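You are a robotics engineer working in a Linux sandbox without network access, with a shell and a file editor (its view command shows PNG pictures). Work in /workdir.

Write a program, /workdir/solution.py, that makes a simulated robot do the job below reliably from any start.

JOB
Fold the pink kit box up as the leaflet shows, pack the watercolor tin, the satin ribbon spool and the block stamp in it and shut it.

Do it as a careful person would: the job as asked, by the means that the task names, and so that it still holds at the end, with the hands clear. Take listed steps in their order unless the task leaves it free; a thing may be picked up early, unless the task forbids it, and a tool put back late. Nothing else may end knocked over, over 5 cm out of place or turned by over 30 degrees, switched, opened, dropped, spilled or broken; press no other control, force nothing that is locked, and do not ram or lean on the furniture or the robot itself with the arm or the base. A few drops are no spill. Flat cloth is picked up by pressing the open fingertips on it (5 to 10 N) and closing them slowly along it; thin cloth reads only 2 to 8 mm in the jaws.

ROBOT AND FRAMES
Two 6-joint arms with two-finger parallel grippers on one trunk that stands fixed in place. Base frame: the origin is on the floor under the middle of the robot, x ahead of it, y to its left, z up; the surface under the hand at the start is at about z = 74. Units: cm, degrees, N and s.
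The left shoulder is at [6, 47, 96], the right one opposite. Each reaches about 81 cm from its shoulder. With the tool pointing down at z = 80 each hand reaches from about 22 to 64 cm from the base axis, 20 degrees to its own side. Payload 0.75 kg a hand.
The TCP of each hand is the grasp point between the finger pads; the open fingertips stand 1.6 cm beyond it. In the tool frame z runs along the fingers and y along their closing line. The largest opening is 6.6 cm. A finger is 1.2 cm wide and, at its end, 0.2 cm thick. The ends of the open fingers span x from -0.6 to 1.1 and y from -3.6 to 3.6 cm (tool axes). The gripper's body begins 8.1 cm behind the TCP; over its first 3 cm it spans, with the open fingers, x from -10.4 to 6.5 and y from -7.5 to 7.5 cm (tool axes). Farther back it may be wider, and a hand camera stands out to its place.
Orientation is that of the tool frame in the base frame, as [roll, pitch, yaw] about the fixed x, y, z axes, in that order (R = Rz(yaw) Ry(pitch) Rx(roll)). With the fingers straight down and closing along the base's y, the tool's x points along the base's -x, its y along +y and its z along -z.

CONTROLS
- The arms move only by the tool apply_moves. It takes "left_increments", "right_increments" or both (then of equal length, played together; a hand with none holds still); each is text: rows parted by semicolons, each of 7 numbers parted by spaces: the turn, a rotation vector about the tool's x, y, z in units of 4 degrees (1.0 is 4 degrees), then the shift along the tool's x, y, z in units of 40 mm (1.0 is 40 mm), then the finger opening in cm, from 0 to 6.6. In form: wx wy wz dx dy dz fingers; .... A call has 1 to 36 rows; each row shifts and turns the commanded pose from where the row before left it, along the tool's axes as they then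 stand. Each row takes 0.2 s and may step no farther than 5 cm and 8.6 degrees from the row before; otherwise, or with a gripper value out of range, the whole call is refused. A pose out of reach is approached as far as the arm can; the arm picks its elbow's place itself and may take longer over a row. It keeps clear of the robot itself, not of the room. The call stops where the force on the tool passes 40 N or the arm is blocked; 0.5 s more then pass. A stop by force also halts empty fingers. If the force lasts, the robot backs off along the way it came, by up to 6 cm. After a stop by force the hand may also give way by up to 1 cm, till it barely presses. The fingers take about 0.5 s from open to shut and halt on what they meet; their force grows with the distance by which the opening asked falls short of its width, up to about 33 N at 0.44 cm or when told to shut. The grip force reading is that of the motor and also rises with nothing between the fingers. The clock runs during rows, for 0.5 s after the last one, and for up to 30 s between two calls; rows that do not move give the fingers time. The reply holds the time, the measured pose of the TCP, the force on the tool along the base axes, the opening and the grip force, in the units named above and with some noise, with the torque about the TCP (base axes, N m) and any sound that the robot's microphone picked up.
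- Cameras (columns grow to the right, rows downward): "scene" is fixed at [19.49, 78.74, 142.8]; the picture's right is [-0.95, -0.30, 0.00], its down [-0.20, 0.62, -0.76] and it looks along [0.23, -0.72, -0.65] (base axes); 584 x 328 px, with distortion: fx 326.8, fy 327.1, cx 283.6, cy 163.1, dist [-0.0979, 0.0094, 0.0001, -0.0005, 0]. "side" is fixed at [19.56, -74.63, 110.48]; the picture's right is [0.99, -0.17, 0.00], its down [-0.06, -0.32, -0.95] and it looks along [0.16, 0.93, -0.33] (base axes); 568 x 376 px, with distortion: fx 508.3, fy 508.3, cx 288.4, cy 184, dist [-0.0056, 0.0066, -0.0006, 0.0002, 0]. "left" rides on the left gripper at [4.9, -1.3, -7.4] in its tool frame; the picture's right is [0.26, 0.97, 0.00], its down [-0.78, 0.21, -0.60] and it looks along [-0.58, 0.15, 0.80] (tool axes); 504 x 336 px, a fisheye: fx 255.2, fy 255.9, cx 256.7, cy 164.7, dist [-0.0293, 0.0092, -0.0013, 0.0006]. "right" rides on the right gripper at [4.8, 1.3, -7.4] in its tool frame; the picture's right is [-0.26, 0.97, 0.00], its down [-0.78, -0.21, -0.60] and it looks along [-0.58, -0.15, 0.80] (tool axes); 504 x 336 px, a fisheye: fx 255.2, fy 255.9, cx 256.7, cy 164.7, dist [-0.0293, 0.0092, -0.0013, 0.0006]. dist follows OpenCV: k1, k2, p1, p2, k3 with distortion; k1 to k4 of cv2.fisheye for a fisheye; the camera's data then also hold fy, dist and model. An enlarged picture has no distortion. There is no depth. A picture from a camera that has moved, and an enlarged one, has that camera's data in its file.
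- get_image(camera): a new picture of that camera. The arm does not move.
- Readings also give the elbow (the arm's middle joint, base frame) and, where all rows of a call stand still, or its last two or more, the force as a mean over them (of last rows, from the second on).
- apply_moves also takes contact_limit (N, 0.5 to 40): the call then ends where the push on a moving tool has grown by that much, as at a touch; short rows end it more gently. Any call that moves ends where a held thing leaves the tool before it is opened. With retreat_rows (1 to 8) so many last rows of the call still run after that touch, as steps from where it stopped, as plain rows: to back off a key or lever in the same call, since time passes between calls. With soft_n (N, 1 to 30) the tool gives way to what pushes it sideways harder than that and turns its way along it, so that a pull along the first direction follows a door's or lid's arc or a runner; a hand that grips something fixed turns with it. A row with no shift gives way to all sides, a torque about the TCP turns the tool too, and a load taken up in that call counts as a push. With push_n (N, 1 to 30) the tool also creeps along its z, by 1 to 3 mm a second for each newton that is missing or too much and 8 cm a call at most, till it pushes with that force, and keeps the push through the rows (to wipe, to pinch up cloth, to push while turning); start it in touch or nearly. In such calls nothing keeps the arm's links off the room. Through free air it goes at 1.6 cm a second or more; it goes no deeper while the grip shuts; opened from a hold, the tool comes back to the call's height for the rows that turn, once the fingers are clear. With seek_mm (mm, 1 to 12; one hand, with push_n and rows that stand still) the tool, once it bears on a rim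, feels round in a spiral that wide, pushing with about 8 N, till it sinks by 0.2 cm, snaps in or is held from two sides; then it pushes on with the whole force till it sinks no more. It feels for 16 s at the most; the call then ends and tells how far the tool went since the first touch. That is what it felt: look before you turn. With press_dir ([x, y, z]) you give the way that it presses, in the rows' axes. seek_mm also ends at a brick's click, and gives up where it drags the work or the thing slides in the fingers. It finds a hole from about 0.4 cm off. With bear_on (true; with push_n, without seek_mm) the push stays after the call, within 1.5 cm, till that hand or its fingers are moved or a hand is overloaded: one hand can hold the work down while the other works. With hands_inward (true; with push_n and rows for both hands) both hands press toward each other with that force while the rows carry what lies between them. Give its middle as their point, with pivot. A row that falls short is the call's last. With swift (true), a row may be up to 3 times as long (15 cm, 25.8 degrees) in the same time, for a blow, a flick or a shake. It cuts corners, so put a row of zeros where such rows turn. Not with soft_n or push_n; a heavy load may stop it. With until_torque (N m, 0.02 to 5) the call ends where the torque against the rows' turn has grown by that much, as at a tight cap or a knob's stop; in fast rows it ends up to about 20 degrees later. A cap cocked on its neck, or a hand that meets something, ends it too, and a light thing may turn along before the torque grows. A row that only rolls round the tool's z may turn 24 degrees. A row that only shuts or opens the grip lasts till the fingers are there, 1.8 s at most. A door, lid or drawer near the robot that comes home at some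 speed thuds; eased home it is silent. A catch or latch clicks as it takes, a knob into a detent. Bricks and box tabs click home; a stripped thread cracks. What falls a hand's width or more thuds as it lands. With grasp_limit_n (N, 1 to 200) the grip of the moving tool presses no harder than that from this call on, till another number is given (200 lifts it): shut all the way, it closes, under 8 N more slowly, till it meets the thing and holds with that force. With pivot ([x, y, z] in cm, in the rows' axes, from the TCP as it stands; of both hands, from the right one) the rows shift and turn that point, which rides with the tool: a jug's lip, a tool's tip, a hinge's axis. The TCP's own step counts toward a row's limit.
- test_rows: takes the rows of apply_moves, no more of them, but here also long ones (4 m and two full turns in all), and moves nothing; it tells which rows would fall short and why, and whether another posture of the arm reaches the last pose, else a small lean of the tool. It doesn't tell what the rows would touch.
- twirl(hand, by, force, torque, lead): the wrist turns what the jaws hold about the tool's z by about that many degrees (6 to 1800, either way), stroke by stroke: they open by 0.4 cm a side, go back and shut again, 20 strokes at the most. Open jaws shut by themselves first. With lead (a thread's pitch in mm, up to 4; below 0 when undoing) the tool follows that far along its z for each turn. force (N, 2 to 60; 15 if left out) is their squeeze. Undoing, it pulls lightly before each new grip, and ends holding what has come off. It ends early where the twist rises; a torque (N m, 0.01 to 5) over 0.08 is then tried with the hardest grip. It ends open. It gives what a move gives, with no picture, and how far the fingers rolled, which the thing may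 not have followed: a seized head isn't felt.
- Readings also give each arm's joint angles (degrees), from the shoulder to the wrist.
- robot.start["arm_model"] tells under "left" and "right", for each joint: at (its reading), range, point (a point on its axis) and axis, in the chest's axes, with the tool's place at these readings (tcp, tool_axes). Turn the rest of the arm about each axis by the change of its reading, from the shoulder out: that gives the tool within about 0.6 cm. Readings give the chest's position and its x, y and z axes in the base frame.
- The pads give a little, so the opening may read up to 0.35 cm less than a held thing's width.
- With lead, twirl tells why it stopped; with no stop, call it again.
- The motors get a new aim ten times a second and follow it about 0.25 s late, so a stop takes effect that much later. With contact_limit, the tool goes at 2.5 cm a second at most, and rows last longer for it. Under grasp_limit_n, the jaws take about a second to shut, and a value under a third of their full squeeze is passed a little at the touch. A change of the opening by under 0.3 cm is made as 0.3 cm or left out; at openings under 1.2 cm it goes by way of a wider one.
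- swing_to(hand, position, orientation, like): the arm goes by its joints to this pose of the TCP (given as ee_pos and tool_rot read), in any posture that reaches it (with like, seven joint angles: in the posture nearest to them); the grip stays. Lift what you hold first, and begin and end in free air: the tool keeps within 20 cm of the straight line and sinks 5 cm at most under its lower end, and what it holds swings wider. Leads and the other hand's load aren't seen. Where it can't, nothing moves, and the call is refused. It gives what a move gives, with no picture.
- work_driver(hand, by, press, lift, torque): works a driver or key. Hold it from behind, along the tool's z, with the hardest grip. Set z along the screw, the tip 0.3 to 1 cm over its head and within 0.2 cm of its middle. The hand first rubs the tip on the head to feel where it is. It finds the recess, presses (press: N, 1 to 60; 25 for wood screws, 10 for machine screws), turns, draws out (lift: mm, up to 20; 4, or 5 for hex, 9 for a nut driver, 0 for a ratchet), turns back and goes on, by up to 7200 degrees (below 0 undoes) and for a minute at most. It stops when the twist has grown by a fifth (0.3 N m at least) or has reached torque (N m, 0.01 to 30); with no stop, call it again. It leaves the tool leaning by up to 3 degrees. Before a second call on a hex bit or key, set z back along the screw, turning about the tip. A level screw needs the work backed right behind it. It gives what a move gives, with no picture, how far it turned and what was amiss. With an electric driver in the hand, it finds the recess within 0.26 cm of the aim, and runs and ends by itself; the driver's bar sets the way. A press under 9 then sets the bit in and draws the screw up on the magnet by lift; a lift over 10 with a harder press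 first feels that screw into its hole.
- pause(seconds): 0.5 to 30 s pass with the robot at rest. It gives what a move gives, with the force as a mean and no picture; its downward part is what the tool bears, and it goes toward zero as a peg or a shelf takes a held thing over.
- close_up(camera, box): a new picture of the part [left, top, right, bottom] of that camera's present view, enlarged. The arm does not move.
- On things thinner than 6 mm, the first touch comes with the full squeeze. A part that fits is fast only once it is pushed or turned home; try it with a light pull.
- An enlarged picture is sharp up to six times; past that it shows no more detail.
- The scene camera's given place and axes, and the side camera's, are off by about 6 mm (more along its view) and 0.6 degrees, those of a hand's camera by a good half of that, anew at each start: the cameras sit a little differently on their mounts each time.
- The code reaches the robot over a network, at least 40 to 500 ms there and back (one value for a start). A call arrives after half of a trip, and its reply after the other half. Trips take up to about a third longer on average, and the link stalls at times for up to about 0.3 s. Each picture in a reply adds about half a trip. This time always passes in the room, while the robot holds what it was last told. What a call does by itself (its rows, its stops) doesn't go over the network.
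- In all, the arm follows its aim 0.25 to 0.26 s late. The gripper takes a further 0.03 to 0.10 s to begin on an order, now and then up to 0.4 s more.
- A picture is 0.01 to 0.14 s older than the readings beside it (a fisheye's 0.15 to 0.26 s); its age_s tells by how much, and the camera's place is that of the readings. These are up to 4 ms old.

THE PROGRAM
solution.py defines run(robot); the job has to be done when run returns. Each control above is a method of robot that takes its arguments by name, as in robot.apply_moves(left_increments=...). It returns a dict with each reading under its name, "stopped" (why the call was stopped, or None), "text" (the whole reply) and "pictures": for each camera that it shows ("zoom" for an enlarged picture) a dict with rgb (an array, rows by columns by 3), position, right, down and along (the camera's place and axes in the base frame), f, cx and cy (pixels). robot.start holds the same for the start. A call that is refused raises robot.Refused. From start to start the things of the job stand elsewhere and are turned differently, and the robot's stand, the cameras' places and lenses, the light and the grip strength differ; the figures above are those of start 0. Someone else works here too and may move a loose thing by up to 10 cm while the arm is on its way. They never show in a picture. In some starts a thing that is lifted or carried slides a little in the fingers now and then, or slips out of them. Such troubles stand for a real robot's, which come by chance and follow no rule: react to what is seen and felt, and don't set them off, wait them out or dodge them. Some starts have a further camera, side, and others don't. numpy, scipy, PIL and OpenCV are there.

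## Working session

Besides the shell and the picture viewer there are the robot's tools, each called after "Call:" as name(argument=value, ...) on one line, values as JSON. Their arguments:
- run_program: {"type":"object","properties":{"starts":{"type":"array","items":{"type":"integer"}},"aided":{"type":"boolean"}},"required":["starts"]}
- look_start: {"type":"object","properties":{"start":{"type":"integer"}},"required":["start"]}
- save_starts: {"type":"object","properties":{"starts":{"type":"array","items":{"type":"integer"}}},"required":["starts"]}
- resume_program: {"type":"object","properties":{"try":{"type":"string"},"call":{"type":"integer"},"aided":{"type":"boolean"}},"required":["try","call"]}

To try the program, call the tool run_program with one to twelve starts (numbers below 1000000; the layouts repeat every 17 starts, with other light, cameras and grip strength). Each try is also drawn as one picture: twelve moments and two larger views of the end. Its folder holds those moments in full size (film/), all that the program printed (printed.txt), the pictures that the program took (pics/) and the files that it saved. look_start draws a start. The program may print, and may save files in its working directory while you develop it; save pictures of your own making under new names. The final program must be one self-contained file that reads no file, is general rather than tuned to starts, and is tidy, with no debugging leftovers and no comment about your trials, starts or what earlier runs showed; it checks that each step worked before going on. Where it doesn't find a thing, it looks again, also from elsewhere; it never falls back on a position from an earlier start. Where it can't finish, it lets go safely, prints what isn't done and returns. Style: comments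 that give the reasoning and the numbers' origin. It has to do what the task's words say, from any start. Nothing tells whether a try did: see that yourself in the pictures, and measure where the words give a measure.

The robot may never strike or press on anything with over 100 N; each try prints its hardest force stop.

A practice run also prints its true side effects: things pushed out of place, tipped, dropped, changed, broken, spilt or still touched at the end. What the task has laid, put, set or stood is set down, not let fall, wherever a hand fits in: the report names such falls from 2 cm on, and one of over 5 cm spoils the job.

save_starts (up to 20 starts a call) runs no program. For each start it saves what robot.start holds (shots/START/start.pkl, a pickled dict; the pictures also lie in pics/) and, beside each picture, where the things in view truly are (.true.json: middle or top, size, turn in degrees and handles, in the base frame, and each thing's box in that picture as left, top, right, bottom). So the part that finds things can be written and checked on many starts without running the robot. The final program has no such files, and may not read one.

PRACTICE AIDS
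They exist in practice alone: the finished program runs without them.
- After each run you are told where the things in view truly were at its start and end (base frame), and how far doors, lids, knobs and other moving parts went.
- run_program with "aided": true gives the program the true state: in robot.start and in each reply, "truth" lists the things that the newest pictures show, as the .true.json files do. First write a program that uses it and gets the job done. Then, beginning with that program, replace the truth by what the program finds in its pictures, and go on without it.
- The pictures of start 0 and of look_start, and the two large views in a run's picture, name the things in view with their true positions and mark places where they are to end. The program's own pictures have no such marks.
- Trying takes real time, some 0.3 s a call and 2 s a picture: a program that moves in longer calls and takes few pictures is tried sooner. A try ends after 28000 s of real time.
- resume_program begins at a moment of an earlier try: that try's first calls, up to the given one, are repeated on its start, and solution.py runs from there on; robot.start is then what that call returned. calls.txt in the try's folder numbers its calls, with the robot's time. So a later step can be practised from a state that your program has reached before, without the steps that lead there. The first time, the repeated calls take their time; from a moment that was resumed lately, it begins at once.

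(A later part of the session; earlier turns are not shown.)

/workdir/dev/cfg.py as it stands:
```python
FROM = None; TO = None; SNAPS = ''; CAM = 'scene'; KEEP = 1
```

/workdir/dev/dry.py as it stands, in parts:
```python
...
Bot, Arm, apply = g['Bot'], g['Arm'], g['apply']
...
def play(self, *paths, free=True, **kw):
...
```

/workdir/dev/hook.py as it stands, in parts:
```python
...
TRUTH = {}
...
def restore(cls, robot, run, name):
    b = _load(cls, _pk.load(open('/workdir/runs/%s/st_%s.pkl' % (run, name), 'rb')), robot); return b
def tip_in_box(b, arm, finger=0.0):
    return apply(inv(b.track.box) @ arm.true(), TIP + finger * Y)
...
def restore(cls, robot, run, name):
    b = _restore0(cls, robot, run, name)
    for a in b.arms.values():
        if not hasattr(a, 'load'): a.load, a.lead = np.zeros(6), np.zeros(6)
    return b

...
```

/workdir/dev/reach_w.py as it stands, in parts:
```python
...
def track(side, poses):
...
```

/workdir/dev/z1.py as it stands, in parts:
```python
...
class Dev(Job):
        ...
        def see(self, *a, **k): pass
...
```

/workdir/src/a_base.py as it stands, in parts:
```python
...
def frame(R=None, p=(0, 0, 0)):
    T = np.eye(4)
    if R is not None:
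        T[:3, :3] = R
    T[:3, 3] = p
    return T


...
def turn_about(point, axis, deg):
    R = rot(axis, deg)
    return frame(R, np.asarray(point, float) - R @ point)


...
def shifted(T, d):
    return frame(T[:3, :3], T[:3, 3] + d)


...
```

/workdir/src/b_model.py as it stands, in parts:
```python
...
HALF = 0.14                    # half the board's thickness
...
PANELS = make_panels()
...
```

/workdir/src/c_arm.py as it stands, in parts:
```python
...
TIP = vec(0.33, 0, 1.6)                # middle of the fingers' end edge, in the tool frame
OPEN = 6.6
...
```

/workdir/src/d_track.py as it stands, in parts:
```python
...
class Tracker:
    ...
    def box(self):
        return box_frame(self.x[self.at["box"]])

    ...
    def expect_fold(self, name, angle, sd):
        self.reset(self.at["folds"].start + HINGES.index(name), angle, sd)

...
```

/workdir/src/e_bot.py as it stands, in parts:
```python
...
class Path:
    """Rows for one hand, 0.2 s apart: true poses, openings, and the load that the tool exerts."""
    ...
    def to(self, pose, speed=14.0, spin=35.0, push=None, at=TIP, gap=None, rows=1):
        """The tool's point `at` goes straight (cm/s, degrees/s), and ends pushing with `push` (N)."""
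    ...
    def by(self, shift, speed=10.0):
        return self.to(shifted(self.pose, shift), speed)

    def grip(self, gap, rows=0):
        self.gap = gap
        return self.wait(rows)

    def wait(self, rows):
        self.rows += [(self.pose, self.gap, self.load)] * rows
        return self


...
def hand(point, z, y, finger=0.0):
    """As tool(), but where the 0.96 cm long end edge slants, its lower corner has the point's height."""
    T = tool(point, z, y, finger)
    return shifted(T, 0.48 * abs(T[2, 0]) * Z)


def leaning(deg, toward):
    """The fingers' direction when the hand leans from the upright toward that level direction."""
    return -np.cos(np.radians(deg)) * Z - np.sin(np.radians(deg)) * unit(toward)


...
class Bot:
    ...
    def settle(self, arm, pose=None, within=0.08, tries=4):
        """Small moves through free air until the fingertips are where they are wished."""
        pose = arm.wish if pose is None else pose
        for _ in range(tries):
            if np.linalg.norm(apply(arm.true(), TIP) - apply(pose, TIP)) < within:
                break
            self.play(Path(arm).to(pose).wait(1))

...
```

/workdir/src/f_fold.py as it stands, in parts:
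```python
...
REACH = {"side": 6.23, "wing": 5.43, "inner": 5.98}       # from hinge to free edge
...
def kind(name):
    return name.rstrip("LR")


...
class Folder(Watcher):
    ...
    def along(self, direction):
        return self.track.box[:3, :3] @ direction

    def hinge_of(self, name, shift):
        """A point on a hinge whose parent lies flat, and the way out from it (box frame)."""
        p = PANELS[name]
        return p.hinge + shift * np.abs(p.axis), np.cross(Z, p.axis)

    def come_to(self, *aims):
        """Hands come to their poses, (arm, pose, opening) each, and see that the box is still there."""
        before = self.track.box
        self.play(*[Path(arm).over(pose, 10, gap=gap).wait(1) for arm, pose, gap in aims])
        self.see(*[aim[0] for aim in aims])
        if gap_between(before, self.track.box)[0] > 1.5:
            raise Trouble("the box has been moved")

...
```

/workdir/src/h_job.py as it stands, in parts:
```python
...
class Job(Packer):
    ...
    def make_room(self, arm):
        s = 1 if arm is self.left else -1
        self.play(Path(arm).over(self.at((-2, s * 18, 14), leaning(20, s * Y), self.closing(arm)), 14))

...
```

```bash
cd /workdir && cat src/g_pack.py dev/z1.py dev/z2.py dev/hook.py go.sh build.sh dev/dry.py m.sh
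```

```text
# ---------------------------------------------------------------- packing

# Places on the box's floor (u, v), with the long sides along v.
# They leave room for the fingers' backs beside each thing, and for wings and flap along the walls.
PACKED = {SPOOL: (2.8, 3.1), STAMP: (3.0, -2.7), TIN: (-2.75, 0.2)}


def grips(name):
    """Ways to hold a thing: lean, the way it leans, width in the jaws, tool pose in the thing's frame."""
    length, width, _ = SIZE[name]
    for turn in range(0, 360, {TIN: 180, SPOOL: 20, STAMP: 90}[name]):
        way, across = rot(Z, turn)[:, :2].T
        for lean in (0, 8, 20, 30, 40):
            for s in (-1, 1):
                end = 0.25 * Z - 0.7 * np.tan(np.radians(lean)) * way       # the pads' middle is on the thing's
                yield lean, turn, length if turn % 180 == 90 else width, hand(end, leaning(lean, way), s * across)


def in_the_way(name, pose, boxes):
    """Whether a thing lies where the blank, or a finger beside it, passes at any of these poses."""
    u, v, _ = np.vstack([apply(inv(box), footprint(name, pose)) for box in boxes]).T
    return np.any((v < 36) & (v > -np.select([np.abs(u) < 3.5, np.abs(u) < 10, np.abs(u) < 17.5], [25.5, 22.3, 16], -36)))


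class Packer(Folder):
    def room(self, name, points):
        """How far these points stay from the other things."""
        return min([distance_to(n, T, points).min() for n, T in self.things.items() if n != name], default=9)

    def inside(self, name):
        u, v, _ = apply(inv(self.track.box), footprint(name, self.things[name])).T
        return np.abs(u).max() < SIDE_U + 0.3 and np.abs(v).max() < WALL_V + 0.3

    def best_move(self, arm, name, goals, most_lean=40):
        """The easiest grip that can take a thing and set it on one of goals(turn), a list with the
        best first: (grip, width, goal), or None."""
        options = []
        for lean, turn, width, grip in grips(name):
            start = self.things[name] @ grip
            if lean <= most_lean and (most_lean > 8 or width == SIZE[name][1]):
                room = self.room(name, apply(start, [TIP + s * (width / 2 + 0.9) * Y for s in (-1, 1)]))
                cost = arm.strain(start) + lean / 15 + 3 * max(2 - room, 0) + width / 4
                if cost < np.inf and room > 0.9:
                    options.append((cost, turn, grip, width))
        moves = []
        for cost, turn, grip, width in sorted(options, key=lambda o: o[0])[:20]:
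            for rank, goal in enumerate(goals(turn)[:25]):
                total = cost + arm.strain(goal @ grip) + rank / 10
                if total < np.inf:
                    moves.append((total, grip, width, goal))
                    break
        return min(moves, key=lambda m: m[0])[1:] if moves else None

    def check_grip(self, arm, width):
        if abs(arm.opening - width + 0.1) > 0.45:
            raise Slipped("the fingers hold nothing of that width")

    def box_distance(self, point):
        u, v, _ = apply(inv(self.track.box), point)
        return np.hypot(max(abs(u) - SIDE_U, 0), max(-WALL_V - v, 0))

    def move_thing(self, arm, name, grip, width, goal):
        """Picks a thing up and sets it down at goal. It travels low, and rises only to pass a wall.
        Nothing is done if a last look from above finds it gone from its place."""
        before = self.things[name]
        above = shifted(before @ grip @ frame(p=2 * X), 7 * Z)
        self.play(Path(arm).over(above, 10, gap=OPEN).wait(1))
        if not self.spot(name, arm, before[:3, 3]) or gap_between(before, self.things[name])[0] > 1.5:
            return
        start, end = self.things[name] @ grip, goal @ grip
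        self.play(Path(arm).to(shifted(start, 2.2 * Z), 8, gap=min(width + 1.8, OPEN)).wait(1))
        self.settle(arm)
        self.play(Path(arm).to(start, 4).wait(1), free=False)
        try:
            self.play(Path(arm).grip(0, 7), free=False, grasp_limit_n=18)
            self.check_grip(arm, width)
            p = Path(arm).by(2.4 * Z, 6)
            way = np.linspace(0, 1, 30)[:, None] * (start - end)[:3, 3]
            if self.box_distance(goal[:3, 3]) == 0 and self.track.angles["front"] > 45:
                for d in [d for d in way if self.box_distance(end[:3, 3] + d) > SIZE[name][0] / 2 + 2.5][:1]:
                    p.to(shifted(end, d * (1, 1, 0) + 2.4 * Z), 14, 45)
                self.play(p.wait(1), carrying=True)
                self.check_grip(arm, width)
                p = Path(arm).by(5.2 * Z, 14).to(shifted(end, 7.4 * Z), 16, 42).wait(1)
            self.play(p.to(shifted(end, 2.4 * Z), 14, 45).wait(1), carrying=True)
            self.play(Path(arm).to(shifted(end, 0.5 * Z), 5).to(shifted(end, -0.05 * Z), 2).wait(1), free=False, carrying=True)
            self.check_grip(arm, width)
            self.things[name] = goal
        except Slipped:
            self.things[name] = arm.true() @ inv(grip)
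            self.things[name][2, 3] = TABLE_Z
        self.play(Path(arm).grip(width + 0.6, 4).by(9 * Z, 8), grasp_limit_n=200)

    def draw_near(self, arm, name):
        """Shut fingertips press on a thing's top and draw it toward the shoulder, by the freest way."""
        pose = self.things[name]
        top = pose[:3, 3] + SIZE[name][2] * Z
        way, far = arm.way_to(top)
        shifts = [rot(Z, a) @ -way * np.clip(far - 54, 4, 13) for a in (0, -15, 15, -30, 30, -45, 45)]

        def freedom(shift):
            swept = np.vstack([footprint(name, shifted(pose, s * shift)) for s in (0.3, 0.6, 1)])
            return min(self.room(name, swept), min(map(self.box_distance, swept)), 2.5)
        shift = max(shifts, key=freedom)
        start = self.pressing(arm, top, top + shift)
        if start is None:
            raise Trouble("the %s is out of reach" % name)
        self.play(Path(arm).over(shifted(start, 2 * Z), 10, gap=0).wait(1))
        self.settle(arm, shifted(start, 0.5 * Z))
        p = Path(arm).to(start, 1.5).to(start, push=-5 * Z, rows=3)
        p.to(shifted(start, shift), 5, push=2 * unit(shift) - 5 * Z).wait(1)
        self.play(p.to(p.pose, rows=2).by(8 * Z))
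        self.things[name] = shifted(pose, shift)

    def free_places(self, name, xs, ys, fits):
        """Poses on the table that fit, with finger room all round; the nearest to the grid's middle first."""
        places = []
        for pose in (flat_pose(x, y, TABLE_Z, yaw) for x in xs for y in ys for yaw in range(0, 360, 30)):
            points = footprint(name, pose)
            room = self.room(name, points)
            if room > 2.5 and fits(pose) and self.on_table(points + 0.6 * (points - pose[:3, 3])):
                places.append((np.hypot(pose[0, 3] - np.mean(xs), pose[1, 3] - ys[0]) - 2 * min(room, 4.5), pose))
        return [pose for _, pose in sorted(places, key=lambda place: place[0])]

    def clear_way(self, boxes):
        """Things in the blank's way are set aside on the right, from where they are packed later.
        Those that only the left hand can take, it first sets down between the hands."""
        def far(pose):
            return self.right.way_to(pose[:3, 3])[1]

        def misplaced(name):
            return in_the_way(name, self.things[name], boxes) or far(self.things[name]) > 71
        for _ in range(12):
            name = min(filter(misplaced, SIZE), key=lambda n: far(self.things[n]), default=None)
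            if name is None:
                return
            self.locate(name)
            if not misplaced(name):
                continue
            aside = self.free_places(name, range(32, 60, 3), range(-24, -42, -2),
                                     lambda T: 33 < far(T) < 55 and not in_the_way(name, T, boxes))
            between = self.free_places(name, range(35, 45, 3), range(2, -12, -2), lambda T: far(T) < 56)
            for arm, other, places in ((self.right, self.left, aside), (self.left, self.right, between)):
                def facing(turn):       # the places at which this grip leans toward the shoulder
                    return [T for T in places if np.dot(rot(Z, yaw_of(T) + turn)[:, 0], arm.way_to(T[:3, 3])[0]) < -0.9]
                move = self.best_move(arm, name, facing)
                if move:
                    self.rest(other)
                    self.move_thing(arm, name, *move)
                    self.locate(name)
                    break
            else:
                self.draw_near(self.nearer(self.things[name][:3, 3]), name)
        raise Trouble("no room can be made for folding")

    def pack(self, name):
        def places(turn):
            return [self.track.box @ flat_pose(*PACKED[name], HALF, -90 - turn)]
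        for _ in range(8):
            self.locate(name)
            if self.inside(name):
                return
            move = self.best_move(self.right, name, places, most_lean=8)
            if move:
                self.move_thing(self.right, name, *move)
            else:
                self.draw_near(self.right, name)
        raise Trouble("the %s does not get into the box" % name)
DRY = 'DRY' in globals() and DRY
class Dev(Job):
    def note(self, *words):
        if DRY: return
        if words[1] is None: return
        if SNAPS and re.search(SNAPS, '%s %s' % words[:2]):
            pts = [[u, v, z] for u in (-13, 13) for v in (-20, 14) for z in (0, 10)]
            if words[1] in ('flap', 'wingL', 'wingR', 'back'): pts = [[u, v, z] for u in (-14, 14) for v in (-9, 30) for z in (0, 18)]
            if words[1] == 'lid': pts = [[u, v, z] for u in (-10, 10) for v in (-11, 11) for z in (0, 16)]
            snap(self, CAM if CAM in self.first else 'scene', words[0], pts)
        print('   .', *words, tr())
    def picture(self, name):
        v = super().picture(name); v.file = self.ncall, name; return v
    def zoom(self, name, points):
        v = super().zoom(name, points); v.file = self.ncall, 'zoom'; return v
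    def seen(self, views, best):
        _os.makedirs('s', exist_ok=True); d = _dump(self); d['first'] = {}
        _pk.dump(([{k: x for k, x in _slim(v).items()} for v in views], d), open('s/%03d_see.pk' % self.ncall, 'wb')) if KEEP else 0
        if 'pink kit box' not in TRUTH: return print('   see[%d] %.2f' % (self.ncall, best.share()), best.box[:2, 3], round(yaw_of(best.box), 1), ' '.join('%s=%d' % (n, a) for n, a in best.angles.items() if abs(a - self.__dict__.setdefault('was', {}).get(n, 0)) > 4 and not self.was.update({n: a})))
        t = TRUTH['pink kit box']; p = best.box; e = np.r_[p[:2, 3] - t['centre'][:2], wrap(yaw_of(p) - t['yaw'])]
        bad = ['%s %.0f not %.0f' % (n, a, TRUTH[n]['now']) for n, a in best.angles.items() if n in TRUTH and 'old' not in TRUTH[n] and abs(a - TRUTH[n]['now']) > 5]
        news = tr().split('tilt')[1][3:]; jump = np.abs(e - getattr(self, 'err', e * 0)); self.err = e
        if bad or news and KEEP or best.share() < 0.8 or max(jump[:2]) > 0.25 or jump[2] > 1.5:
            print('   see[%d] %.2f' % (self.ncall, best.share()), t['centre'][:2], t['yaw'], 'err', e, news, '!!' * bool(bad), ', '.join(bad))
    def spotted(self, name, found):
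        t = TRUTH.get(name); s, p = found[0] if found else (0, None)
        e = None if p is None or t is None else np.r_[p[:2, 3] - t['centre'][:2], wrap(yaw_of(p) - t['yaw'], 180) * (name != SPOOL)]
        if s < 0.8 or e is not None and (max(abs(e[:2])) > 0.5 or abs(e[2]) > 4): print('   spot[%d] %s %.2f' % (self.ncall, name[-5:], s), e, t and t['centre'])
    def move_thing(self, arm, name, grip, width, goal):
        a = self.things[name][:2, 3]; super().move_thing(arm, name, grip, width, goal)
        t = TRUTH.get(name); print('   move', arm.side, name[-5:], a, 'lean %.0f' % np.degrees(np.arccos(-grip[2, 2])), '->', goal[:2, 3], round(wrap(yaw_of(goal), 180)), t and (t['centre'], t['yaw'], t['tilt']))
    def draw_near(self, arm, name):
        a = self.things[name][:2, 3]; super().draw_near(arm, name); t = TRUTH.get(name)
        print('   draw', arm.side, name[-5:], a, '->', self.things[name][:2, 3], t and (t['centre'], t['yaw']))
if DRY:
    class Dev(Dev):
        def see(self, *a, **k): pass
        def picture(self, name): return self.first[name]
        def zoom(self, name, points): return self.first[name]
        def map_table(self, view): self.table += 1
        def spot(self, name, arm, foot): return True
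        def seat_tabs(self, arm): super().seat_tabs(arm); return True
        def check_grip(self, *a): pass
        def candidates(self, name, *a):
            t = TRUTH[name]; self.things[name] = flat_pose(*t['centre'][:2], 74, t['yaw']); return [(1, self.things[name])]
        def fold_over(self, arm, name, *a):
            super().fold_over(arm, name, *a)
            if name[:4] == 'side':
                for e in ('front', 'back'): self.track.expect_fold(e + 'ear' + name[-1], -42, 1)
def run(robot):
    if FROM: b = restore(Dev, robot, *FROM)
    else: _truth(robot.start); b = Dev(robot)
    stages(b, [(f.__name__, f) for _, f in b.steps()], FROM and FROM[1], TO)
def pinch(b, arm, name, shift, lean, y, N, g, level, roll=14):
    hinge, out = b.hinge_of(name, shift); s = np.sign(np.dot(y, out)); length = 6.23; axis = PANELS[name].axis
    outer, inner = TIP + s * OPEN / 2 * Y, TIP - s * OPEN / 2 * Y
    def touch(tilt, off, up=0.0):
        edge = hinge + (length + off) * out - HALF * Z
        return shifted(b.track.box @ turn_about(edge, axis, -tilt) @ hand(edge, lean, y, s * OPEN / 2), up * Z)
    def say(w): return '%s u%.2f z%.2f g%.2f a%.0f' % (w, abs(tip_in_box(b, arm, s * arm.opening / 2)[0]), tip_in_box(b, arm, s * arm.opening / 2)[2], arm.opening, TRUTH[name]['now'])
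    b.play(Path(arm).over(touch(7, 0.8, 0.8), 8, gap=OPEN).wait(1)); b.settle(arm, within=0.15, tries=2)
    b.play(Path(arm).to(touch(7, 0.8), 2).to(touch(7, -0.35), 2).wait(2), free=False); o = [say('in')]
    flat = touch(level, -0.35)
    pivot = apply(flat, inner)
    def pose(a, gap): return turn_about(pivot, b.along(axis), a) @ flat @ frame(p=-s * (OPEN - gap) / 2 * Y)
    held = g + 0.2
    b.play(Path(arm).to(flat, rows=3, at=outer).to(flat, push=-N * Z, at=inner, rows=4).wait(1), free=False); o.append(say('press'))
    b.play(Path(arm).grip(g).to(pose(0, held), push=-N * Z, at=inner, rows=3).wait(2), free=False); o.append(say('shut'))
    p = Path(arm)
    for a in np.linspace(0, roll, 4)[1:]: p.to(pose(a, held), push=-N * Z, at=inner)
    b.play(p.wait(1), free=False); o.append(say('roll'))
    b.play(Path(arm).to(pose(3, held), push=-N * Z, at=inner, rows=2).grip(OPEN).to(pose(3, OPEN), rows=3).by(8 * Z))
    b.track.expect_fold(name, 0, 2); b.see(arm)
    print(name, N, g, level, ' | '.join(o))
def run(robot):
    b = restore(Dev, robot, *FROM); L, R = b.left, b.right
    b.make_room(R); globals()['KEEP'] = 0
    for N, g, level in ((15, 6.3, 2.2), (15, 6.0, 2.2), (15, 5.7, 2.2), (15, 5.4, 2.2), (20, 6.0, 1.2), (10, 5.8, 1.2)):
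        for name in ('sideR', 'sideL'):
            try: pinch(b, L, name, 2, leaning(8, Y), X, N, g, level)
            except Trouble as e: print(e); b.play(Path(L).grip(OPEN).by(6 * Z))


# ======== development harness ========
import pickle as _pk, os as _os, glob as _gl, time as _tm
np.set_printoptions(linewidth=200, suppress=True, precision=2)
TRUTH = {}
SHORT = {'left side': 'sideL', 'right side': 'sideR', 'left front ear': 'frontearL', 'right front ear': 'frontearR',
         'left back ear': 'backearL', 'right back ear': 'backearR', 'front wall': 'front', 'wall top': 'rim',
         'inner wall': 'inner', 'back wall': 'back', 'lid': 'lid', 'left lid wing': 'wingL', 'right lid wing': 'wingR', 'lid flap': 'flap'}
def _truth(reply):
    if reply.get('truth'):
        for t in TRUTH.values(): t['old'] = True
        for t in reply['truth']:
            n = t['name']; TRUTH[SHORT.get(n[13:], n) if n.startswith('pink kit box ') else n] = t
_said = {}
def _news(n):
    v = TRUTH[n]['now']
    if abs(v - _said.get(n, 0)) < 0.7: return False
    _said[n] = v; return True
def tr(*names):
    b = TRUTH.get('pink kit box')
    return ('box %s %s tilt %s ' % (b['centre'], b['yaw'], b['tilt']) if b else '') + ' '.join('%s=%s%s' % (n, TRUTH[n]['now'], '?' * ('old' in TRUTH[n])) for n in HINGES if n in TRUTH and _news(n))
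_call = Bot.call
def _dev_call(self, name, **kw):
    r = _call(self, name, **kw); _truth(r); self.ncall = getattr(self, 'ncall', 0) + 1
    self.time = r.get('time_s', getattr(self, 'time', 0))
    for line in r.get('text', '').split('\n'):
        if name not in ('get_image', 'close_up') and line and not re.match('left|right|chest|time_s|stopped', line): print('   [%d] %s' % (self.ncall, line[:150]))
    if r.get('stopped'): print('   [%d] STOP %s' % (self.ncall, r['stopped'][:90]), r.get('left_force'), r.get('right_force'))
    return r
Bot.call = _dev_call
def _dump(b):
    d = {k: v for k, v in b.__dict__.items() if k not in ('robot', 'arms', 'left', 'right', 'track', 'first')}
    arms = {s: {k: (v.__dict__ if k == 'chain' else v) for k, v in a.__dict__.items()} for s, a in b.arms.items()}
    return dict(bot=d, arms=arms, track={k: v for k, v in b.track.__dict__.items() if k != 'arms'}, first={k: _slim(v) for k, v in b.first.items()}, truth=dict(TRUTH))
def _make(cls, d):
    o = cls.__new__(cls); o.__dict__.update(d); return o
def _slim(v):
    return {k: x for k, x in v.__dict__.items() if k not in ('pink', 'tint', 'robot', 'wood')}
def _view(name, d, b):
    v = _make(View, d); v.name = name; v.classify()
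    if name in b.arms and not hasattr(v, 'basis'): a = b.arms[name]; v.read, v.basis = a.read, a.offset_basis(a.q)
    return v
def _load(cls, s, robot=None):
    b = _make(cls, s['bot']); b.robot = robot; b.heard = ''
    b.arms = {k: _make(Arm, dict(v, chain=_make(Chain, v['chain']))) for k, v in s['arms'].items()}
    b.left, b.right = b.arms['left'], b.arms['right']
    b.track = _make(Tracker, dict(s['track'], arms=b.arms)); b.first = {k: _view(k, v, b) for k, v in s['first'].items()}
    TRUTH.update(s['truth'])
    return b
def mark(b, name):
    _pk.dump(_dump(b), open('st_%s.pkl' % name, 'wb')); print('MARK %s call %d t=%.1f' % (name, getattr(b, 'ncall', 0), getattr(b, 'time', 0)), tr())
def restore(cls, robot, run, name):
    b = _load(cls, _pk.load(open('/workdir/runs/%s/st_%s.pkl' % (run, name), 'rb')), robot); return b
def tip_in_box(b, arm, finger=0.0):
    return apply(inv(b.track.box) @ arm.true(), TIP + finger * Y)
def snap(b, name, label, pts=None):
    pts = [[u, v, z] for u in (-15, 15) for v in (-15, 15) for z in (0, 9)] if pts is None else pts
    pic = b.picture(name) if name in b.arms else b.zoom(name, apply(b.track.box, pts))
    keep(b, name, pic, label); return pic
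def keep(b, name, pic, label):
    _os.makedirs('s', exist_ok=True); f = 's/%03d_%s_%s' % (getattr(b, 'ncall', 0), label, name)
    cv2.imwrite(f + '.png', pic.rgb[..., ::-1])
    d = _dump(b); d['first'] = {}
    _pk.dump((name, _slim(pic), d), open(f + '.pkl', 'wb'))
_restore0 = restore
def restore(cls, robot, run, name):
    b = _restore0(cls, robot, run, name)
    for a in b.arms.values():
        if not hasattr(a, 'load'): a.load, a.lead = np.zeros(6), np.zeros(6)
    return b

def sync(b, picture=True):
    """Box pose and folds from the truth."""
    if 'DRY' in globals(): return
    if picture:
        late = b.track.angles['inner'] > 80
        keep(b, 'scene', b.zoom('scene', apply(b.track.box, [[u, v, z] for u in (-16, 16) for v in ((6, 34) if late else (-21, 34)) for z in (0, 16 if late else 9)])), 'sync')
    for n in HINGES:
        if n in TRUTH and 'old' not in TRUTH[n]: b.track.expect_fold(n, TRUTH[n]['now'], 0.3)
    t = TRUTH['pink kit box']; i = b.track.at['box'].start; yaw = t['yaw']
    for n in ('lid', 'inner', 'back'):
        if n in TRUTH and 'old' not in TRUTH[n]:
            d = np.array(TRUTH[n]['centre'][:2]) - t['centre'][:2]
            if np.linalg.norm(d) > 10:
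                y2 = wrap(np.degrees(np.arctan2(d[1], d[0])) - 90, 180); yaw = np.clip(y2, yaw - 0.5, yaw + 0.5); break
    for k, v, sd in ((0, t['centre'][0], 0.05), (1, t['centre'][1], 0.05), (5, yaw, 0.3)): b.track.reset(i + k, v, sd)
def stages(b, steps, first=None, last=None):
    names = [n for n, _ in steps]
    for n, f in steps[(names.index(first) + 1 if first else 0):(names.index(last) + 1 if last else None)]:
        try: f()
        except Trouble as e:
            if globals().get('DRY'): raise
            print('TROUBLE', n, str(e)[:100], tr())
            for a in b.arms.values(): print('  ', a.side, 'tip', tip_in_box(b, a), 'gap', a.opening, 'F', a.force, 'q', np.round(a.q))
            for c in b.first: snap(b, c, 'trouble')
            return
        mark(b, n)
#!/bin/bash
# go.sh "devfiles" [run mark|- -] [to]: builds a staged experiment and dry-runs it (NODRY=1 skips that)
cd /workdir
if [ "$2" = "-" ] || [ -z "$2" ]; then F=None; else F="('$2', '$3')"; fi
if [ -z "$4" ]; then T=None; else T="'$4'"; fi
echo "FROM = $F; TO = $T; SNAPS = '$SNAPS'; CAM = '${CAM:-scene}'; KEEP = ${KEEP:-1}" > dev/cfg.py; ./build.sh dev/cfg.py $1 && { [ -n "$NODRY" ] || python3 dev/dry.py ${START:-7}; }
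[ "$F" != None ] && grep "MARK $3 " runs/$2/printed.txt | cut -c1-40; true
#!/bin/bash
# usage: build.sh [dev files...]   (no arguments: the final program)
cd /workdir; if [ $# -gt 0 ]; then cat src/*.py dev/hook.py "$@" > solution.py; else cat src/*.py > solution.py; fi
python3 -m py_compile solution.py && rm -rf __pycache__
"""Dry run of solution.py: perfect arms, no pictures. Reports reach use and clearances."""
import sys, os, pickle, inspect, numpy as np
sys.path.insert(0, '/workdir/dev'); from body import *
from scipy.spatial import cKDTree
os.makedirs('/tmp/dry', exist_ok=True); os.chdir('/tmp/dry')
g = {'__name__': 'dry', 'DRY': True}; exec(compile(open('/workdir/solution.py').read(), 'solution.py', 'exec'), g)
Bot, Arm, apply = g['Bot'], g['Arm'], g['apply']
stat = {'t': 0, 'calls': 0}
SHEET = {}; SWEPT = {}
for n, p in g['PANELS'].items():
    lo, hi = p.outline.min(0), p.outline.max(0)
    P = np.stack(np.meshgrid(*[np.linspace(a + .01, b - .01, int((b - a) / 0.7) + 2) for a, b in zip(lo, hi)]), -1).reshape(-1, 2)
    P = P[g['in_polygon'](p.outline, P)]; SHEET[n] = np.c_[P, 0 * P[:, 0]]
def cloud(a):
    T = a.true(); pts = a.chain.links(a.q)[1]
    return apply(T, BODY), apply(T, fingers(a.gap)), np.linspace(pts[2], pts[4], 12)
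def play(self, *paths, free=True, **kw):
    n = max(len(p.rows) for p in paths); stat['t'] += n * 0.2 + 0.8; stat['calls'] += 1
    where = '/'.join('%s:%d' % (f.function, f.lineno) for f in inspect.stack()[1:3][::-1])
    for p in paths: p.wait(n - len(p.rows))
    fr = g['panel_frames'](self.track.angles); names = sum([[k] * len(v) for k, v in SHEET.items()], [])
    box = cKDTree(np.vstack([apply(self.track.box @ fr[k], v) for k, v in SHEET.items()]))
    worst = {}
    def flag(key, value, limit, text):
        if value < limit and value < worst.get(key, (1e9,))[0]: worst[key] = (value, text)
    for i in range(n):
        for p in paths:
            a = p.arm; q0 = a.q_wish.copy()
            try: a.row(*p.rows[i])
            except g['Trouble'] as e: print('  XX', where, 'row', i, e, np.round(a.q)); raise
            a.q = a.q_wish.copy(); a.read = a.chain.fk(a.q); a.opening = a.gap
            t = '%s row %d/%d q %s' % (a.side, i, n, np.round(a.q))
            flag('limit', np.minimum(a.q - a.chain.lo, a.chain.hi - a.q).min(), 4, t); flag('elbow', a.q[2], 30, t); flag('step', -np.abs(a.q - q0).max(), -22, t)
            body, fing, fore = cloud(a)
            SWEPT.setdefault((where.split(':')[0], a.side), []).append(apply(g['inv'](self.track.box), np.vstack([body, fing] + [fore + 3 * d for d in np.vstack([np.eye(3), -np.eye(3)])])))
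            flag('table', body[:, 2].min() - 74, 2, t)
            flag('platform', np.hypot(np.maximum(body[:, 0] - 17, 0), np.maximum(body[:, 2] - 83, 0)).min(), 2, t)
            d, k = box.query(body); flag('box', d.min(), 1.2, names[k[d.argmin()]] + ' ' + t)
        (b1, f1, e1), (b2, f2, e2) = cloud(self.left), cloud(self.right)
        h1, h2 = np.vstack([b1, f1]), np.vstack([b2, f2]); t2 = cKDTree(h2)
        flag('hands', min(t2.query(h1)[0].min(), t2.query(e1)[0].min() - 3, cKDTree(h1).query(e2)[0].min() - 3), 3, 'row %d/%d' % (i, n))
    for p in paths: p.arm.touching = not free
    for k, (v, t) in worst.items():
      if k not in SKIP: print('  !! %s %s %.1f %s' % (where, k, v, t))
    return {}
Bot.play = play
Bot.settle = lambda self, arm, pose=None, **k: pose is None or play(self, g['Path'](arm).to(pose))
Bot.call = lambda *a, **k: {}
g['snap'] = lambda *a, **k: None; g['mark'] = lambda *a, **k: None; g['DRY'] = True
class R: start = None
if len(sys.argv) > 1: R.start = pickle.load(open('/workdir/shots/%s/start.pkl' % sys.argv[1], 'rb'))
g['print'] = print if os.environ.get('V') else lambda *a, **k: None
from common import truth_of
R.start['truth'] = list(truth_of(sys.argv[1]).values())
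SKIP = os.environ.get('SKIP', 'box').split(',')
try: g['run'](R()); print('dry ok: %d moves, %.0f s' % (stat['calls'], stat['t']))
except g['Trouble'] as e: print('dry trouble', e)
pickle.dump(SWEPT, open('/tmp/dry/swept.pkl', 'wb'))
#!/bin/bash
# montage of the newest run's snaps: m.sh [cols] [width] [pattern]
cd /workdir; R=${RUN:-$(ls -d runs/* | tail -1)}; rm -f pics/m.png; F=$(ls $R/s/*.png 2>/dev/null | grep -E "${3:-.}"); [ -z "$F" ] && { echo none; exit; }; python3 dev/mont.py pics/m.png ${1:-3} ${2:-500} $F
```

```bash
cd /workdir && cat runs/056_start29/printed.txt | cut -c1-220 | tail -50; ls runs/056_start29/s | tr '\n' ' '; cat dev/common.py dev/v2.py; ls -la --time-style=full-iso runs/056_start29 | head
```

```text
MARK look_round call 48 t=70.6 box [39.3, 3.6, 74.1] 22.0 tilt 0 
MARK make_ready call 92 t=118.3 box [40.2, 4.8, 74.2] 1.0 tilt 0 
   . pinch inner 5.69 box [40.1, 5.2, 74.2] 2.0 tilt 0 inner=38.9
   see[104] 0.93 [40.0, 5.2] 2.0 err [0.03 0.12 0.28] inner=16.7  
   . pinch sideR 5.9 box [39.7, 5.2, 74.1] 3.0 tilt 0 sideR=39.2
   see[116] 0.94 [39.7, 5.2] 3.0 err [-0.06  0.07  0.09] sideR=16.5  
   . pinch sideL 5.9 box [40.2, 5.2, 74.1] 3.0 tilt 0 sideL=39.6
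   see[127] 0.96 [40.3, 5.2] 3.0 err [-0.04  0.12  0.61] sideL=16.7  
MARK break_creases call 127 t=180.7 box [40.3, 5.2, 74.2] 3.0 tilt 0 
   see[139] 0.96 [40.2, 4.8] 0.0 err [-0.06  0.09  0.5 ] front=-0.7 rim=-1.4 inner=13.3  
   . over sideR box [39.8, 4.7, 74.1] 2.0 tilt 0 sideR=160.5 frontearR=-76.0 backearR=-74.0 front=0.1
   see[155] 0.84 [39.8, 4.7] 2.0 err [ 0.03  0.14 -0.02] sideR=95.0 frontearR=-42.4 backearR=-41.4 !! frontearR 0 not -42, backearR 0 not -41
   . over sideL box [39.9, 4.6, 74.1] 1.0 tilt 0 sideL=160.1 frontearL=-74.6 backearL=-74.6
   see[162] 0.74 [39.9, 4.6] 1.0 err [-0.    0.15  0.5 ] sideL=94.4 frontearL=-41.6 backearL=-41.5 !! frontearL 0 not -42, backearL 0 not -42, frontearR 0 not -42, backearR 0 not -41
MARK sides call 164 t=258.1 box [39.9, 4.7, 74.2] 1.0 tilt 0 
   see[169] 0.75 [39.9, 4.7] 1.0 err [0.03 0.08 0.53]  !! frontearL 0 not -42, backearL 0 not -42, frontearR 0 not -42, backearR 0 not -41
   . ear frontearR 2.23 box [40.8, 5.1, 74.1] 6.0 tilt 0 sideR=83.1
   see[180] 0.69 [40.8, 5.1] 7.0 err [ 0.17  0.15 -0.3 ] frontearR=-39.5 backearR=-38.9 !! frontearL 0 not -42, backearL 0 not -42, frontearR 90 not -40, backearR 0 not -39
   . ear frontearL 2.12 box [40.7, 5.1, 74.1] 6.0 tilt 0 sideL=82.9
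   see[189] 0.72 [40.3, 4.9] 5.0 err [ 0.09  0.09 -0.35] frontearL=-38.7 backearL=-36.1 !! frontearL 90 not -39, backearL 0 not -36, backearR 0 not -39
MARK front_ears call 189 t=319.1 box [40.3, 4.9, 74.1] 5.0 tilt 0 
   . raised front box [40.3, 4.9, 74.1] 5.0 tilt 0 frontearL=-39.7 front=78.5 rim=7.4 inner=28.0
   see[197] 0.75 [40.3, 4.9] 5.0 err [ 0.14 -0.01 -0.46] front=41.4 rim=1.4 inner=18.5 !! backearL 0 not -36, frontearR 81 not -40, backearR 0 not -39, rim 10 not 1, inner 10 not 18
   [206] STOP stopped in row 10 (right hand): the held thing left the tool; the commanded pose is now th [-2.2, 2.2, 2.8] [-1.3, -2.1, 0.3]
   [207] STOP stopped in row 2 (right hand): the held thing left the tool; the commanded pose is now the [-2.8, 1.0, 2.3] [5.8, 5.8, -0.6]
TROUBLE front_wall the tabs do not click home box [40.3, 5.1, 74.1] 4.0 tilt 0 sideL=84.0 frontearL=-41.9 sideR=84.1 frontearR=-42.8 backearR=-37.6 rim=72.8 inner=65.1
   left tip [0.12 5.24 0.39] gap 0.0 F [ 0.8 -1.9  8.2] q [ 35.  38. 104.  64.  29.  80.]
   right tip [-0.25 -7.17  8.17] gap 0.0 F [ 0.   0.3 -6.5] q [48. 43. 67. 12. 62. 34.]
005_see.pk 009_see.pk 013_see.pk 017_see.pk 022_see.pk 026_see.pk 030_see.pk 053_see.pk 059_see.pk 065_see.pk 071_see.pk 077_see.pk 082_see.pk 087_see.pk 092_see.pk 097_see.pk 104_see.pk 109_see.pk 116_see.pk 120_see.pk 127_see.pk 133_see.pk 139_see.pk 144_see.pk 155_see.pk 162_see.pk 169_see.pk 180_see.pk 189_see.pk 197_see.pk 216_trouble_scene.pkl 216_trouble_scene.png 217_trouble_right.pkl 217_trouble_right.png 218_trouble_left.pkl 218_trouble_left.png 219_trouble_side.pkl 219_trouble_side.png import sys, json, pickle, glob, os
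sys.path.insert(0,'/workdir')
def load_src(upto=None):
    g={}
    for f in sorted(glob.glob('/workdir/src/*.py')):
        exec(compile(open(f).read(),f,'exec'),g)
        if upto and upto in f: break
    return g
import cv2, numpy as np
def load_pic(path,Picture):
    path=path[:-4] if path.endswith('.png') else path
    d=json.load(open(path+'.json')); d['rgb']=cv2.imread(path+'.png')[...,::-1].copy()
    return Picture(d)
def truth_of(s):
    T={}
    for c in ['scene','left','right','side']:
        f=f'/workdir/shots/{s}/pics/000_{c}.true.json'
        if os.path.exists(f):
            for t in json.load(open(f))['things']: T[t['name']]=t
    return T
def start_of(s): return pickle.load(open(f'/workdir/shots/{s}/start.pkl','rb'))
def load_all():
    g=load_src(); exec(compile(open('/workdir/dev/hook.py').read(),'hook','exec'),g); return g
def load_snap(g,path):
    name,pd,d=pickle.load(open(path,'rb'))
    g['TRUTH'].clear(); b=g['_load'](g['Packer'],d)
    return name,g['_view'](name,pd,b),b
"""Tracker on recorded views: start from the truth plus noise, report what is left."""
from common import *
g=load_all(); globals().update({k:v for k,v in g.items() if not k.startswith('__')})
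rng=np.random.default_rng(0)
def draw(v,b,path):
    im=v.rgb[...,::-1].copy(); k=2 if im.shape[1]<600 else 1; im=cv2.resize(im,None,fx=k,fy=k,interpolation=cv2.INTER_CUBIC)
    e=Edges(v,b.track.camera(v)[0],b.track.box,b.track.angles); d,f=e.find(1+4*e.sd)
    for p,ok in zip(e.px,f): cv2.circle(im,tuple(np.round(((p+0.5)*k-0.5)*4).astype(int)),6,(0,200,0) if ok else (255,0,0),-1,shift=2)
    cv2.imwrite(path,im)
if __name__=='__main__':
  for i,f in enumerate(sys.argv[1:]):
    name,v,b=load_snap(g,f); t=TRUTH['pink kit box']
    true={n:TRUTH[n]['now'] for n in HINGES if n in TRUTH}
    for n in true: b.track.expect_fold(n,true[n]+rng.normal()*4*(abs(true[n])>3),5 if abs(true[n])>3 else 0.5)
    b.track.place_box(flat_pose(*vec(*t['centre'][:2])+rng.normal(size=2)*0.4,0,t['yaw']+rng.normal()*1.5),0.6,2)
    sh=b.track.observe(v); p=b.track.box; sd=np.sqrt(np.diag(b.track.cov)[b.track.at['folds']])
    print(f[5:8],os.path.basename(f)[:-4],'%.2f'%sh,'err %.2f %.2f %.1f'%(p[0,3]-t['centre'][0],p[1,3]-t['centre'][1],wrap(yaw_of(p)-t['yaw'])),
      ' '.join('%s %d%+.0f(%.0f)'%(n.replace('ear',''),true[n],b.track.angles[n]-true[n],s) for n,s in zip(HINGES,sd) if n in true and abs(true[n])>3 and s<3.5 and abs(b.track.angles[n]-true[n])>2.5))
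    draw(v,b,'/tmp/v2_%02d.png'%i)
total 13040
drwxr-xr-x  5 agent agent    4096 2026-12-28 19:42:52.014871824 +0000 .
drwxr-xr-x 64 agent agent    4096 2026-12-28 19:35:08.738852284 +0000 ..
-rw-r--r--  1 agent agent    4762 1970-01-01 00:00:00.000000000 +0000 calls.txt
drwxr-xr-x  2 agent agent    4096 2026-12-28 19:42:51.994871823 +0000 film
-rw-r--r--  1 agent agent 1374092 1970-01-01 00:00:00.000000000 +0000 film.png
drwxr-xr-x  2 agent agent   12288 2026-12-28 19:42:29.880928469 +0000 pics
-rw-r--r--  1 agent agent    2847 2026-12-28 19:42:27.666870797 +0000 printed.txt
drwxr-xr-x  2 agent agent    4096 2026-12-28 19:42:29.922870892 +0000 s
-rw-r--r--  1 agent agent  101974 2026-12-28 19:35:08.641033800 +0000 solution.py
```

```bash
cd /workdir && cat runs/056_start26/printed.txt | cut -c1-220 | tail -30; cat runs/055*/printed.txt | cut -c1-200 | tail -16; nproc; free -g; df -h /workdir | tail -1
```

```text
MARK look_round call 42 t=67.4 box [38.5, 2.1, 74.1] -38.0 tilt 0 
   move right spool [ 51.67 -18.97] lean 0 -> [ 47. -24.] 0 ([47.1, -24.2, 74.8], -34.0, 0)
MARK make_ready call 103 t=149.0 box [40.5, 5.4, 74.2] -3.0 tilt 0 
   . pinch inner 5.85 box [40.5, 5.8, 74.2] -2.0 tilt 0 rim=1.3 inner=38.7
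   see[116] 0.98 [40.5, 5.9] -2.0 err [-0.19 -0.05 -0.1 ] rim=-0.1 inner=16.4  
   . pinch sideR 5.4 box [39.8, 6.2, 74.1] -1.0 tilt 0 
   . pinch sideR 5.43 box [39.1, 6.3, 74.1] -1.0 tilt 0 
   . pinch sideR 5.47 box [38.5, 6.5, 74.1] -1.0 tilt 0 sideR=4.0
TROUBLE break_creases the fold sideR does not stay box [38.3, 6.5, 74.2] -1.0 tilt 0 
   left tip [11.96  5.31  6.97] gap 6.57 F [-12.9   8.    0.5] q [ 35.  48.  59.  11.  68. -58.]
   right tip [ -0.21 -18.53  14.67] gap 6.6 F [ 1.   1.2 -0.1] q [ 41.  17. 100.  20.  48. -61.]
the left hand cannot reach [53.2  7.  83.6]
sideL 15 6.3 2.2 in u14.91 z-0.05 g6.59 a0 | press u14.44 z-0.06 g6.59 a0 | shut u14.39 z-0.04 g6.52 a0 | roll u14.25 z1.49 g6.48 a15
the left hand cannot reach [53.6  7.2 83.6]
sideL 15 6.0 2.2 in u15.25 z-0.04 g6.59 a1 | press u14.70 z-0.11 g6.59 a1 | shut u14.66 z-0.07 g6.52 a1 | roll u14.47 z1.47 g6.44 a16
the left hand cannot reach [53.9  7.2 83.6]
sideL 15 5.7 2.2 in u14.71 z-0.05 g6.59 a1 | press u14.71 z-0.07 g6.59 a1 | shut u14.56 z-0.06 g6.08 a2 | roll u14.38 z1.40 g6.08 a15
the left hand cannot reach [51.5  7.2 83.7]
sideL 15 5.4 2.2 in u14.65 z-0.03 g6.59 a2 | press u14.57 z-0.07 g6.59 a2 | shut u14.38 z-0.00 g5.83 a2 | roll u14.15 z1.46 g5.80 a16
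the left hand cannot reach [52.2  7.3 83.7]
sideL 20 6.0 1.2 in u14.74 z-0.06 g6.59 a1 | press u14.59 z0.02 g6.59 a1 | shut u14.54 z0.08 g6.48 a2 | roll u14.33 z1.60 g6.44 a16
the left hand cannot reach [52.6  7.3 83.7]
sideL 10 5.8 1.2 in u14.99 z-0.08 g6.59 a3 | press u14.55 z0.03 g6.59 a3 | shut u14.36 z0.04 g6.08 a3 | roll u14.19 z1.54 g6.08 a17
2
               total        used        free      shared  buff/cache   available
Mem:               3           0           3           0           0           3
Swap:              0           0           0
/dev/vda        252G  2.8G   79G   4% /
```

```bash
cd /workdir && cat > dev/z2.py <<'EOF'
def pinch(b, arm, name, shift, lean, y, N=15, close=0.5, level=2.0, more=0.4, down=3, roll=14):
    hinge, out = b.hinge_of(name, shift); s = np.sign(np.dot(y, out)); length = REACH[kind(name)]; axis = PANELS[name].axis
    span = OPEN
    outer, inner = TIP + s * span / 2 * Y, TIP - s * span / 2 * Y
    def touch(tilt, off, up=0.0):
        edge = hinge + (length + off) * out - HALF * Z
        return shifted(b.track.box @ turn_about(edge, axis, -tilt) @ hand(edge, lean, y, s * span / 2), up * Z)
    def say(w):
        o, i = tip_in_box(b, arm, s * arm.opening / 2), tip_in_box(b, arm, -s * arm.opening / 2)
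        t = TRUTH['pink kit box']; d = np.dot(np.r_[t['centre'][:2], 0] - b.track.box[:3, 3] * (1, 1, 0), b.along(out))
        return '%s u%.2f(b%.1f) z%.2f/%.2f g%.2f a%.0f' % (w, abs(o[0]) - 14.88, d, o[2], i[2], arm.opening, TRUTH[name]['now'])
    b.come_to((arm, touch(5, 0.8, 2.5), span)); b.settle(arm, touch(5, 0.8, 0.7), within=0.15, tries=3)
    b.play(Path(arm).to(touch(5, 0.8), 2).to(touch(5, -0.35), 2, push=-down * Z, at=outer).wait(2), free=False); o = [say('in')]
    flat = touch(level, -0.35 - more)
    pivot = apply(flat, inner)
    def pose(a, gap): return turn_about(pivot, b.along(axis), a) @ flat @ frame(p=-s * (span - gap) / 2 * Y)
    g = span - close; held = min(g + 0.35, span - 0.1) if close < 0.9 else span - 0.45
    b.play(Path(arm).to(flat, rows=3, at=outer, push=-down * Z).to(flat, push=-N * Z, at=inner, rows=4).wait(1), free=False); o.append(say('press'))
    b.play(Path(arm).grip(g).to(pose(0, held), push=-N * Z, at=inner, rows=3).wait(2), free=False); o.append(say('shut'))
    p = Path(arm)
    for a in np.linspace(0, roll, 4)[1:]: p.to(pose(a, held), push=-N * Z, at=inner)
    b.play(p.wait(1), free=False); o.append(say('roll'))
    b.play(Path(arm).to(pose(3, held), push=-N * Z, at=inner, rows=2).grip(OPEN).to(pose(3, OPEN), rows=3).by(8 * Z))
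    b.track.expect_fold(name, 0, 2)
    print(name, N, close, level, more, down, ' | '.join(o))
def run(robot):
    b = restore(Dev, robot, *FROM); L, R = b.left, b.right
    b.make_room(R); globals()['KEEP'] = 0
    for kw in (dict(close=0.97, more=0, down=0), dict(close=0.5, more=0.4, down=3), dict(close=0.5, more=0.4, down=0, level=3), dict(close=0.7, more=0.4, down=3, level=1.5, N=18)):
        for name, shift, lean in (('sideR', 5.5, 12), ('sideL', 4, 8)):
            try: pinch(b, L, name, shift, leaning(lean, Y), X, **kw)
            except Trouble as e: print(e); b.play(Path(L).grip(OPEN).by(6 * Z)); b.see(L)
EOF
NODRY=1 ./go.sh "dev/z1.py dev/z2.py" 056_start26 make_ready
```

```text
MARK make_ready call 103 t=149.0 box [40
```

Call:
resume_program(try="056_start26", call=103, aided=true)

```text
start 26: the program ran to its end; ended at 291 s after 87 calls; force stops 0; side effects: none; picture: runs/057_start26/film.png
truly, at the start (base frame, cm): pink kit box middle [38.5, 2.1, 74.1], turned -38.0 degrees; watercolor tin middle [35.9, -26.5, 74.8], turned -33.0 degrees; pink kit box inside top [38.6, 2.2, 74.3], turned -38.0 degrees; satin ribbon spool middle [51.9, -19.0, 74.8], turned -34.0 degrees; block stamp middle [49.0, -33.2, 74.8], turned 159.0 degrees; pink kit box left side middle [29.2, 9.5, 74.1], turned to -0.0 degrees (shut 90.0, open 0.0); pink kit box left front ear middle [22.9, 1.4, 74.1], turned to -0.0 degrees (shut 90.0, open 0.0); pink kit box front wall middle [31.8, -6.4, 74.1], turned to -0.0 degrees (shut 90.0, open 0.0); pink kit box right front ear middle [41.3, -13.3, 74.1], turned to -0.0 degrees (shut 90.0, open 0.0); pink kit box wall top middle [29.6, -9.1, 74.1], turned to -0.0 degrees (shut 90.0, open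 0.0); pink kit box inner wall middle [27.4, -11.8, 74.1], turned to -0.0 degrees (shut 90.0, open 0.0); pink kit box left back ear middle [35.6, 17.5, 74.1], turned to 0.0 degrees (shut 90.0, open 0.0); pink kit box back wall middle [45.2, 10.6, 74.1], turned to -0.0 degrees (shut 90.0, open 0.0); pink kit box right side middle [47.7, -5.2, 74.1], turned to -0.0 degrees (shut 90.0, open 0.0); pink kit box right back ear middle [54.1, 2.8, 74.1], turned to 0.0 degrees (shut 90.0, open 0.0); pink kit box left lid wing middle [43.6, 25.5, 74.1], turned to 0.0 degrees (shut 90.0, open 0.0)
truly, at the end (base frame, cm): pink kit box middle [39.4, 5.6, 74.2], turned -1.0 degrees; watercolor tin middle [35.9, -26.5, 74.8], turned -33.0 degrees; pink kit box inside top [39.4, 5.8, 74.3], turned -1.0 degrees; satin ribbon spool middle [47.1, -24.2, 74.8], turned -34.0 degrees; block stamp middle [49.0, -33.2, 74.8], turned 159.0 degrees; pink kit box left side middle [27.6, 5.9, 74.2], turned to 0.0 degrees (shut 90.0, open 0.0); pink kit box left back ear middle [27.9, 16.2, 74.2], turned to 0.1 degrees (shut 90.0, open 0.0); pink kit box inner wall middle [39.0, -12.1, 74.2], turned to 0.0 degrees (shut 90.0, open 0.0); pink kit box back wall middle [39.7, 16.5, 74.2], turned to -0.0 degrees (shut 90.0, open 0.0); pink kit box wall top middle [39.1, -8.7, 74.2], turned to -0.0 degrees (shut 90.0, open 0.0); pink kit box left front ear middle [27.4, -4.3, 74.2], turned to 0.1 degrees (shut 90.0, open 0.0); pink kit box front wall middle [39.2, -5.2, 74.2], turned to 0.0 degrees (shut 90.0, open 0.0); pink kit box left lid wing middle [29.3, 27.4, 74.2], turned to 0.1 degrees (shut 90.0, open 0.0); pink kit box right front ear middle [51.0, -4.9, 74.2], turned to 0.0 degrees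 (shut 90.0, open 0.0); pink kit box lid middle [39.9, 26.8, 74.1], turned to 0.0 degrees (shut 90.0, open 0.0); pink kit box right side middle [51.2, 5.4, 74.2], turned to 0.2 degrees (shut 90.0, open 0.0)
truly, parts that move: pink kit box left side turns from 90 (shut) to 0 (open) degrees: -0 at the start, -0 to 14 on the way, 0 at the end; pink kit box left front ear turns from 90 (shut) to 0 (open) degrees: -0 at the start, -0 to 0.1 on the way, 0.1 at the end; pink kit box front wall turns from 90 (shut) to 0 (open) degrees: -0 at the start, -0 to -0 on the way, 0 at the end; pink kit box right front ear turns from 90 (shut) to 0 (open) degrees: -0 at the start, -0 to -0 on the way, 0 at the end; pink kit box wall top turns from 90 (shut) to 0 (open) degrees: -0 at the start, -0 to -0 on the way, -0 at the end; pink kit box inner wall turns from 90 (shut) to 0 (open) degrees: -0 at the start, -0 to -0 on the way, 0 at the end; pink kit box left back ear turns from 90 (shut) to 0 (open) degrees: 0 at the start, 0 to 0.1 on the way, 0.1 at the end; pink kit box back wall turns from 90 (shut) to 0 (open) degrees: -0 at the start, -0 to -0 on the way, -0 at the end
sideR 15 0.97 2.0 0 0 in u-0.25(b-0.1) z-0.03/0.55 g6.58 a-0 | press u-0.27(b-0.2) z-0.05/0.15 g6.60 a0 | shut u-0.52(b-0.3) z0.03/0.17 g5.95 a0 | roll u-1.02(b-0.6) z1.47/0.27 g5.89 a13
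sideL 15 0.97 2.0 0 0 in u0.14(b-0.2) z-0.06/0.45 g6.60 a0 | press u-0.21(b-0.4) z-0.05/0.17 g6.60 a0 | shut u-0.28(b-0.4) z-0.00/0.14 g6.10 a0 | roll u-0.46(b-0.4) z1.46/0.18 g6.08 a14
sideR 15 0.5 2.0 0.4 3 in u-0.17(b-0.0) z-0.08/0.48 g6.60 a-0 | press u-0.46(b-0.3) z-0.03/0.16 g6.60 a0 | shut u-0.52(b-0.3) z-0.01/0.18 g6.55 a0 | roll u-0.96(b-0.4) z1.49/0.21 g6.34 a14
sideL 15 0.5 2.0 0.4 3 in u0.92(b-0.2) z-0.08/0.42 g6.60 a0 | press u0.06(b-0.8) z0.00/0.18 g6.58 a0 | shut u-0.43(b-0.8) z-0.00/0.17 g6.08 a0 | roll u-0.71(b-0.8) z1.46/0.18 g5.95 a0
sideR 15 0.5 3 0.4 0 in u-0.22(b-0.1) z0.05/0.62 g6.60 a0 | press u-0.58(b-0.5) z-0.12/0.18 g6.57 a0 | shut u-0.62(b-0.5) z-0.09/0.19 g6.44 a0 | roll u-1.37(b-0.7) z1.32/0.21 g5.99 a0
sideL 15 0.5 3 0.4 0 in u0.78(b-0.2) z-0.07/0.47 g6.60 a0 | press u0.49(b-0.2) z-0.10/0.16 g6.60 a0 | shut u0.16(b-0.0) z-0.08/0.15 g6.11 a0 | roll u-0.17(b-0.0) z1.32/0.14 g5.95 a0
sideR 18 0.7 1.5 0.4 3 in u-0.29(b-0.1) z-0.08/0.48 g6.57 a-0 | press u-0.49(b-0.3) z0.06/0.17 g6.57 a1 | shut u-0.61(b-0.4) z0.13/0.18 g6.34 a1 | roll u-1.01(b-0.5) z1.61/0.23 g6.29 a15
sideL 18 0.7 1.5 0.4 3 in u0.60(b-0.2) z-0.35/0.16 g6.60 a0 | press u0.08(b-0.7) z0.01/0.13 g6.60 a0 | shut u-0.41(b-0.6) z0.05/0.15 g6.03 a0 | roll u-0.65(b-0.6) z1.55/0.22 g5.99 a14
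```

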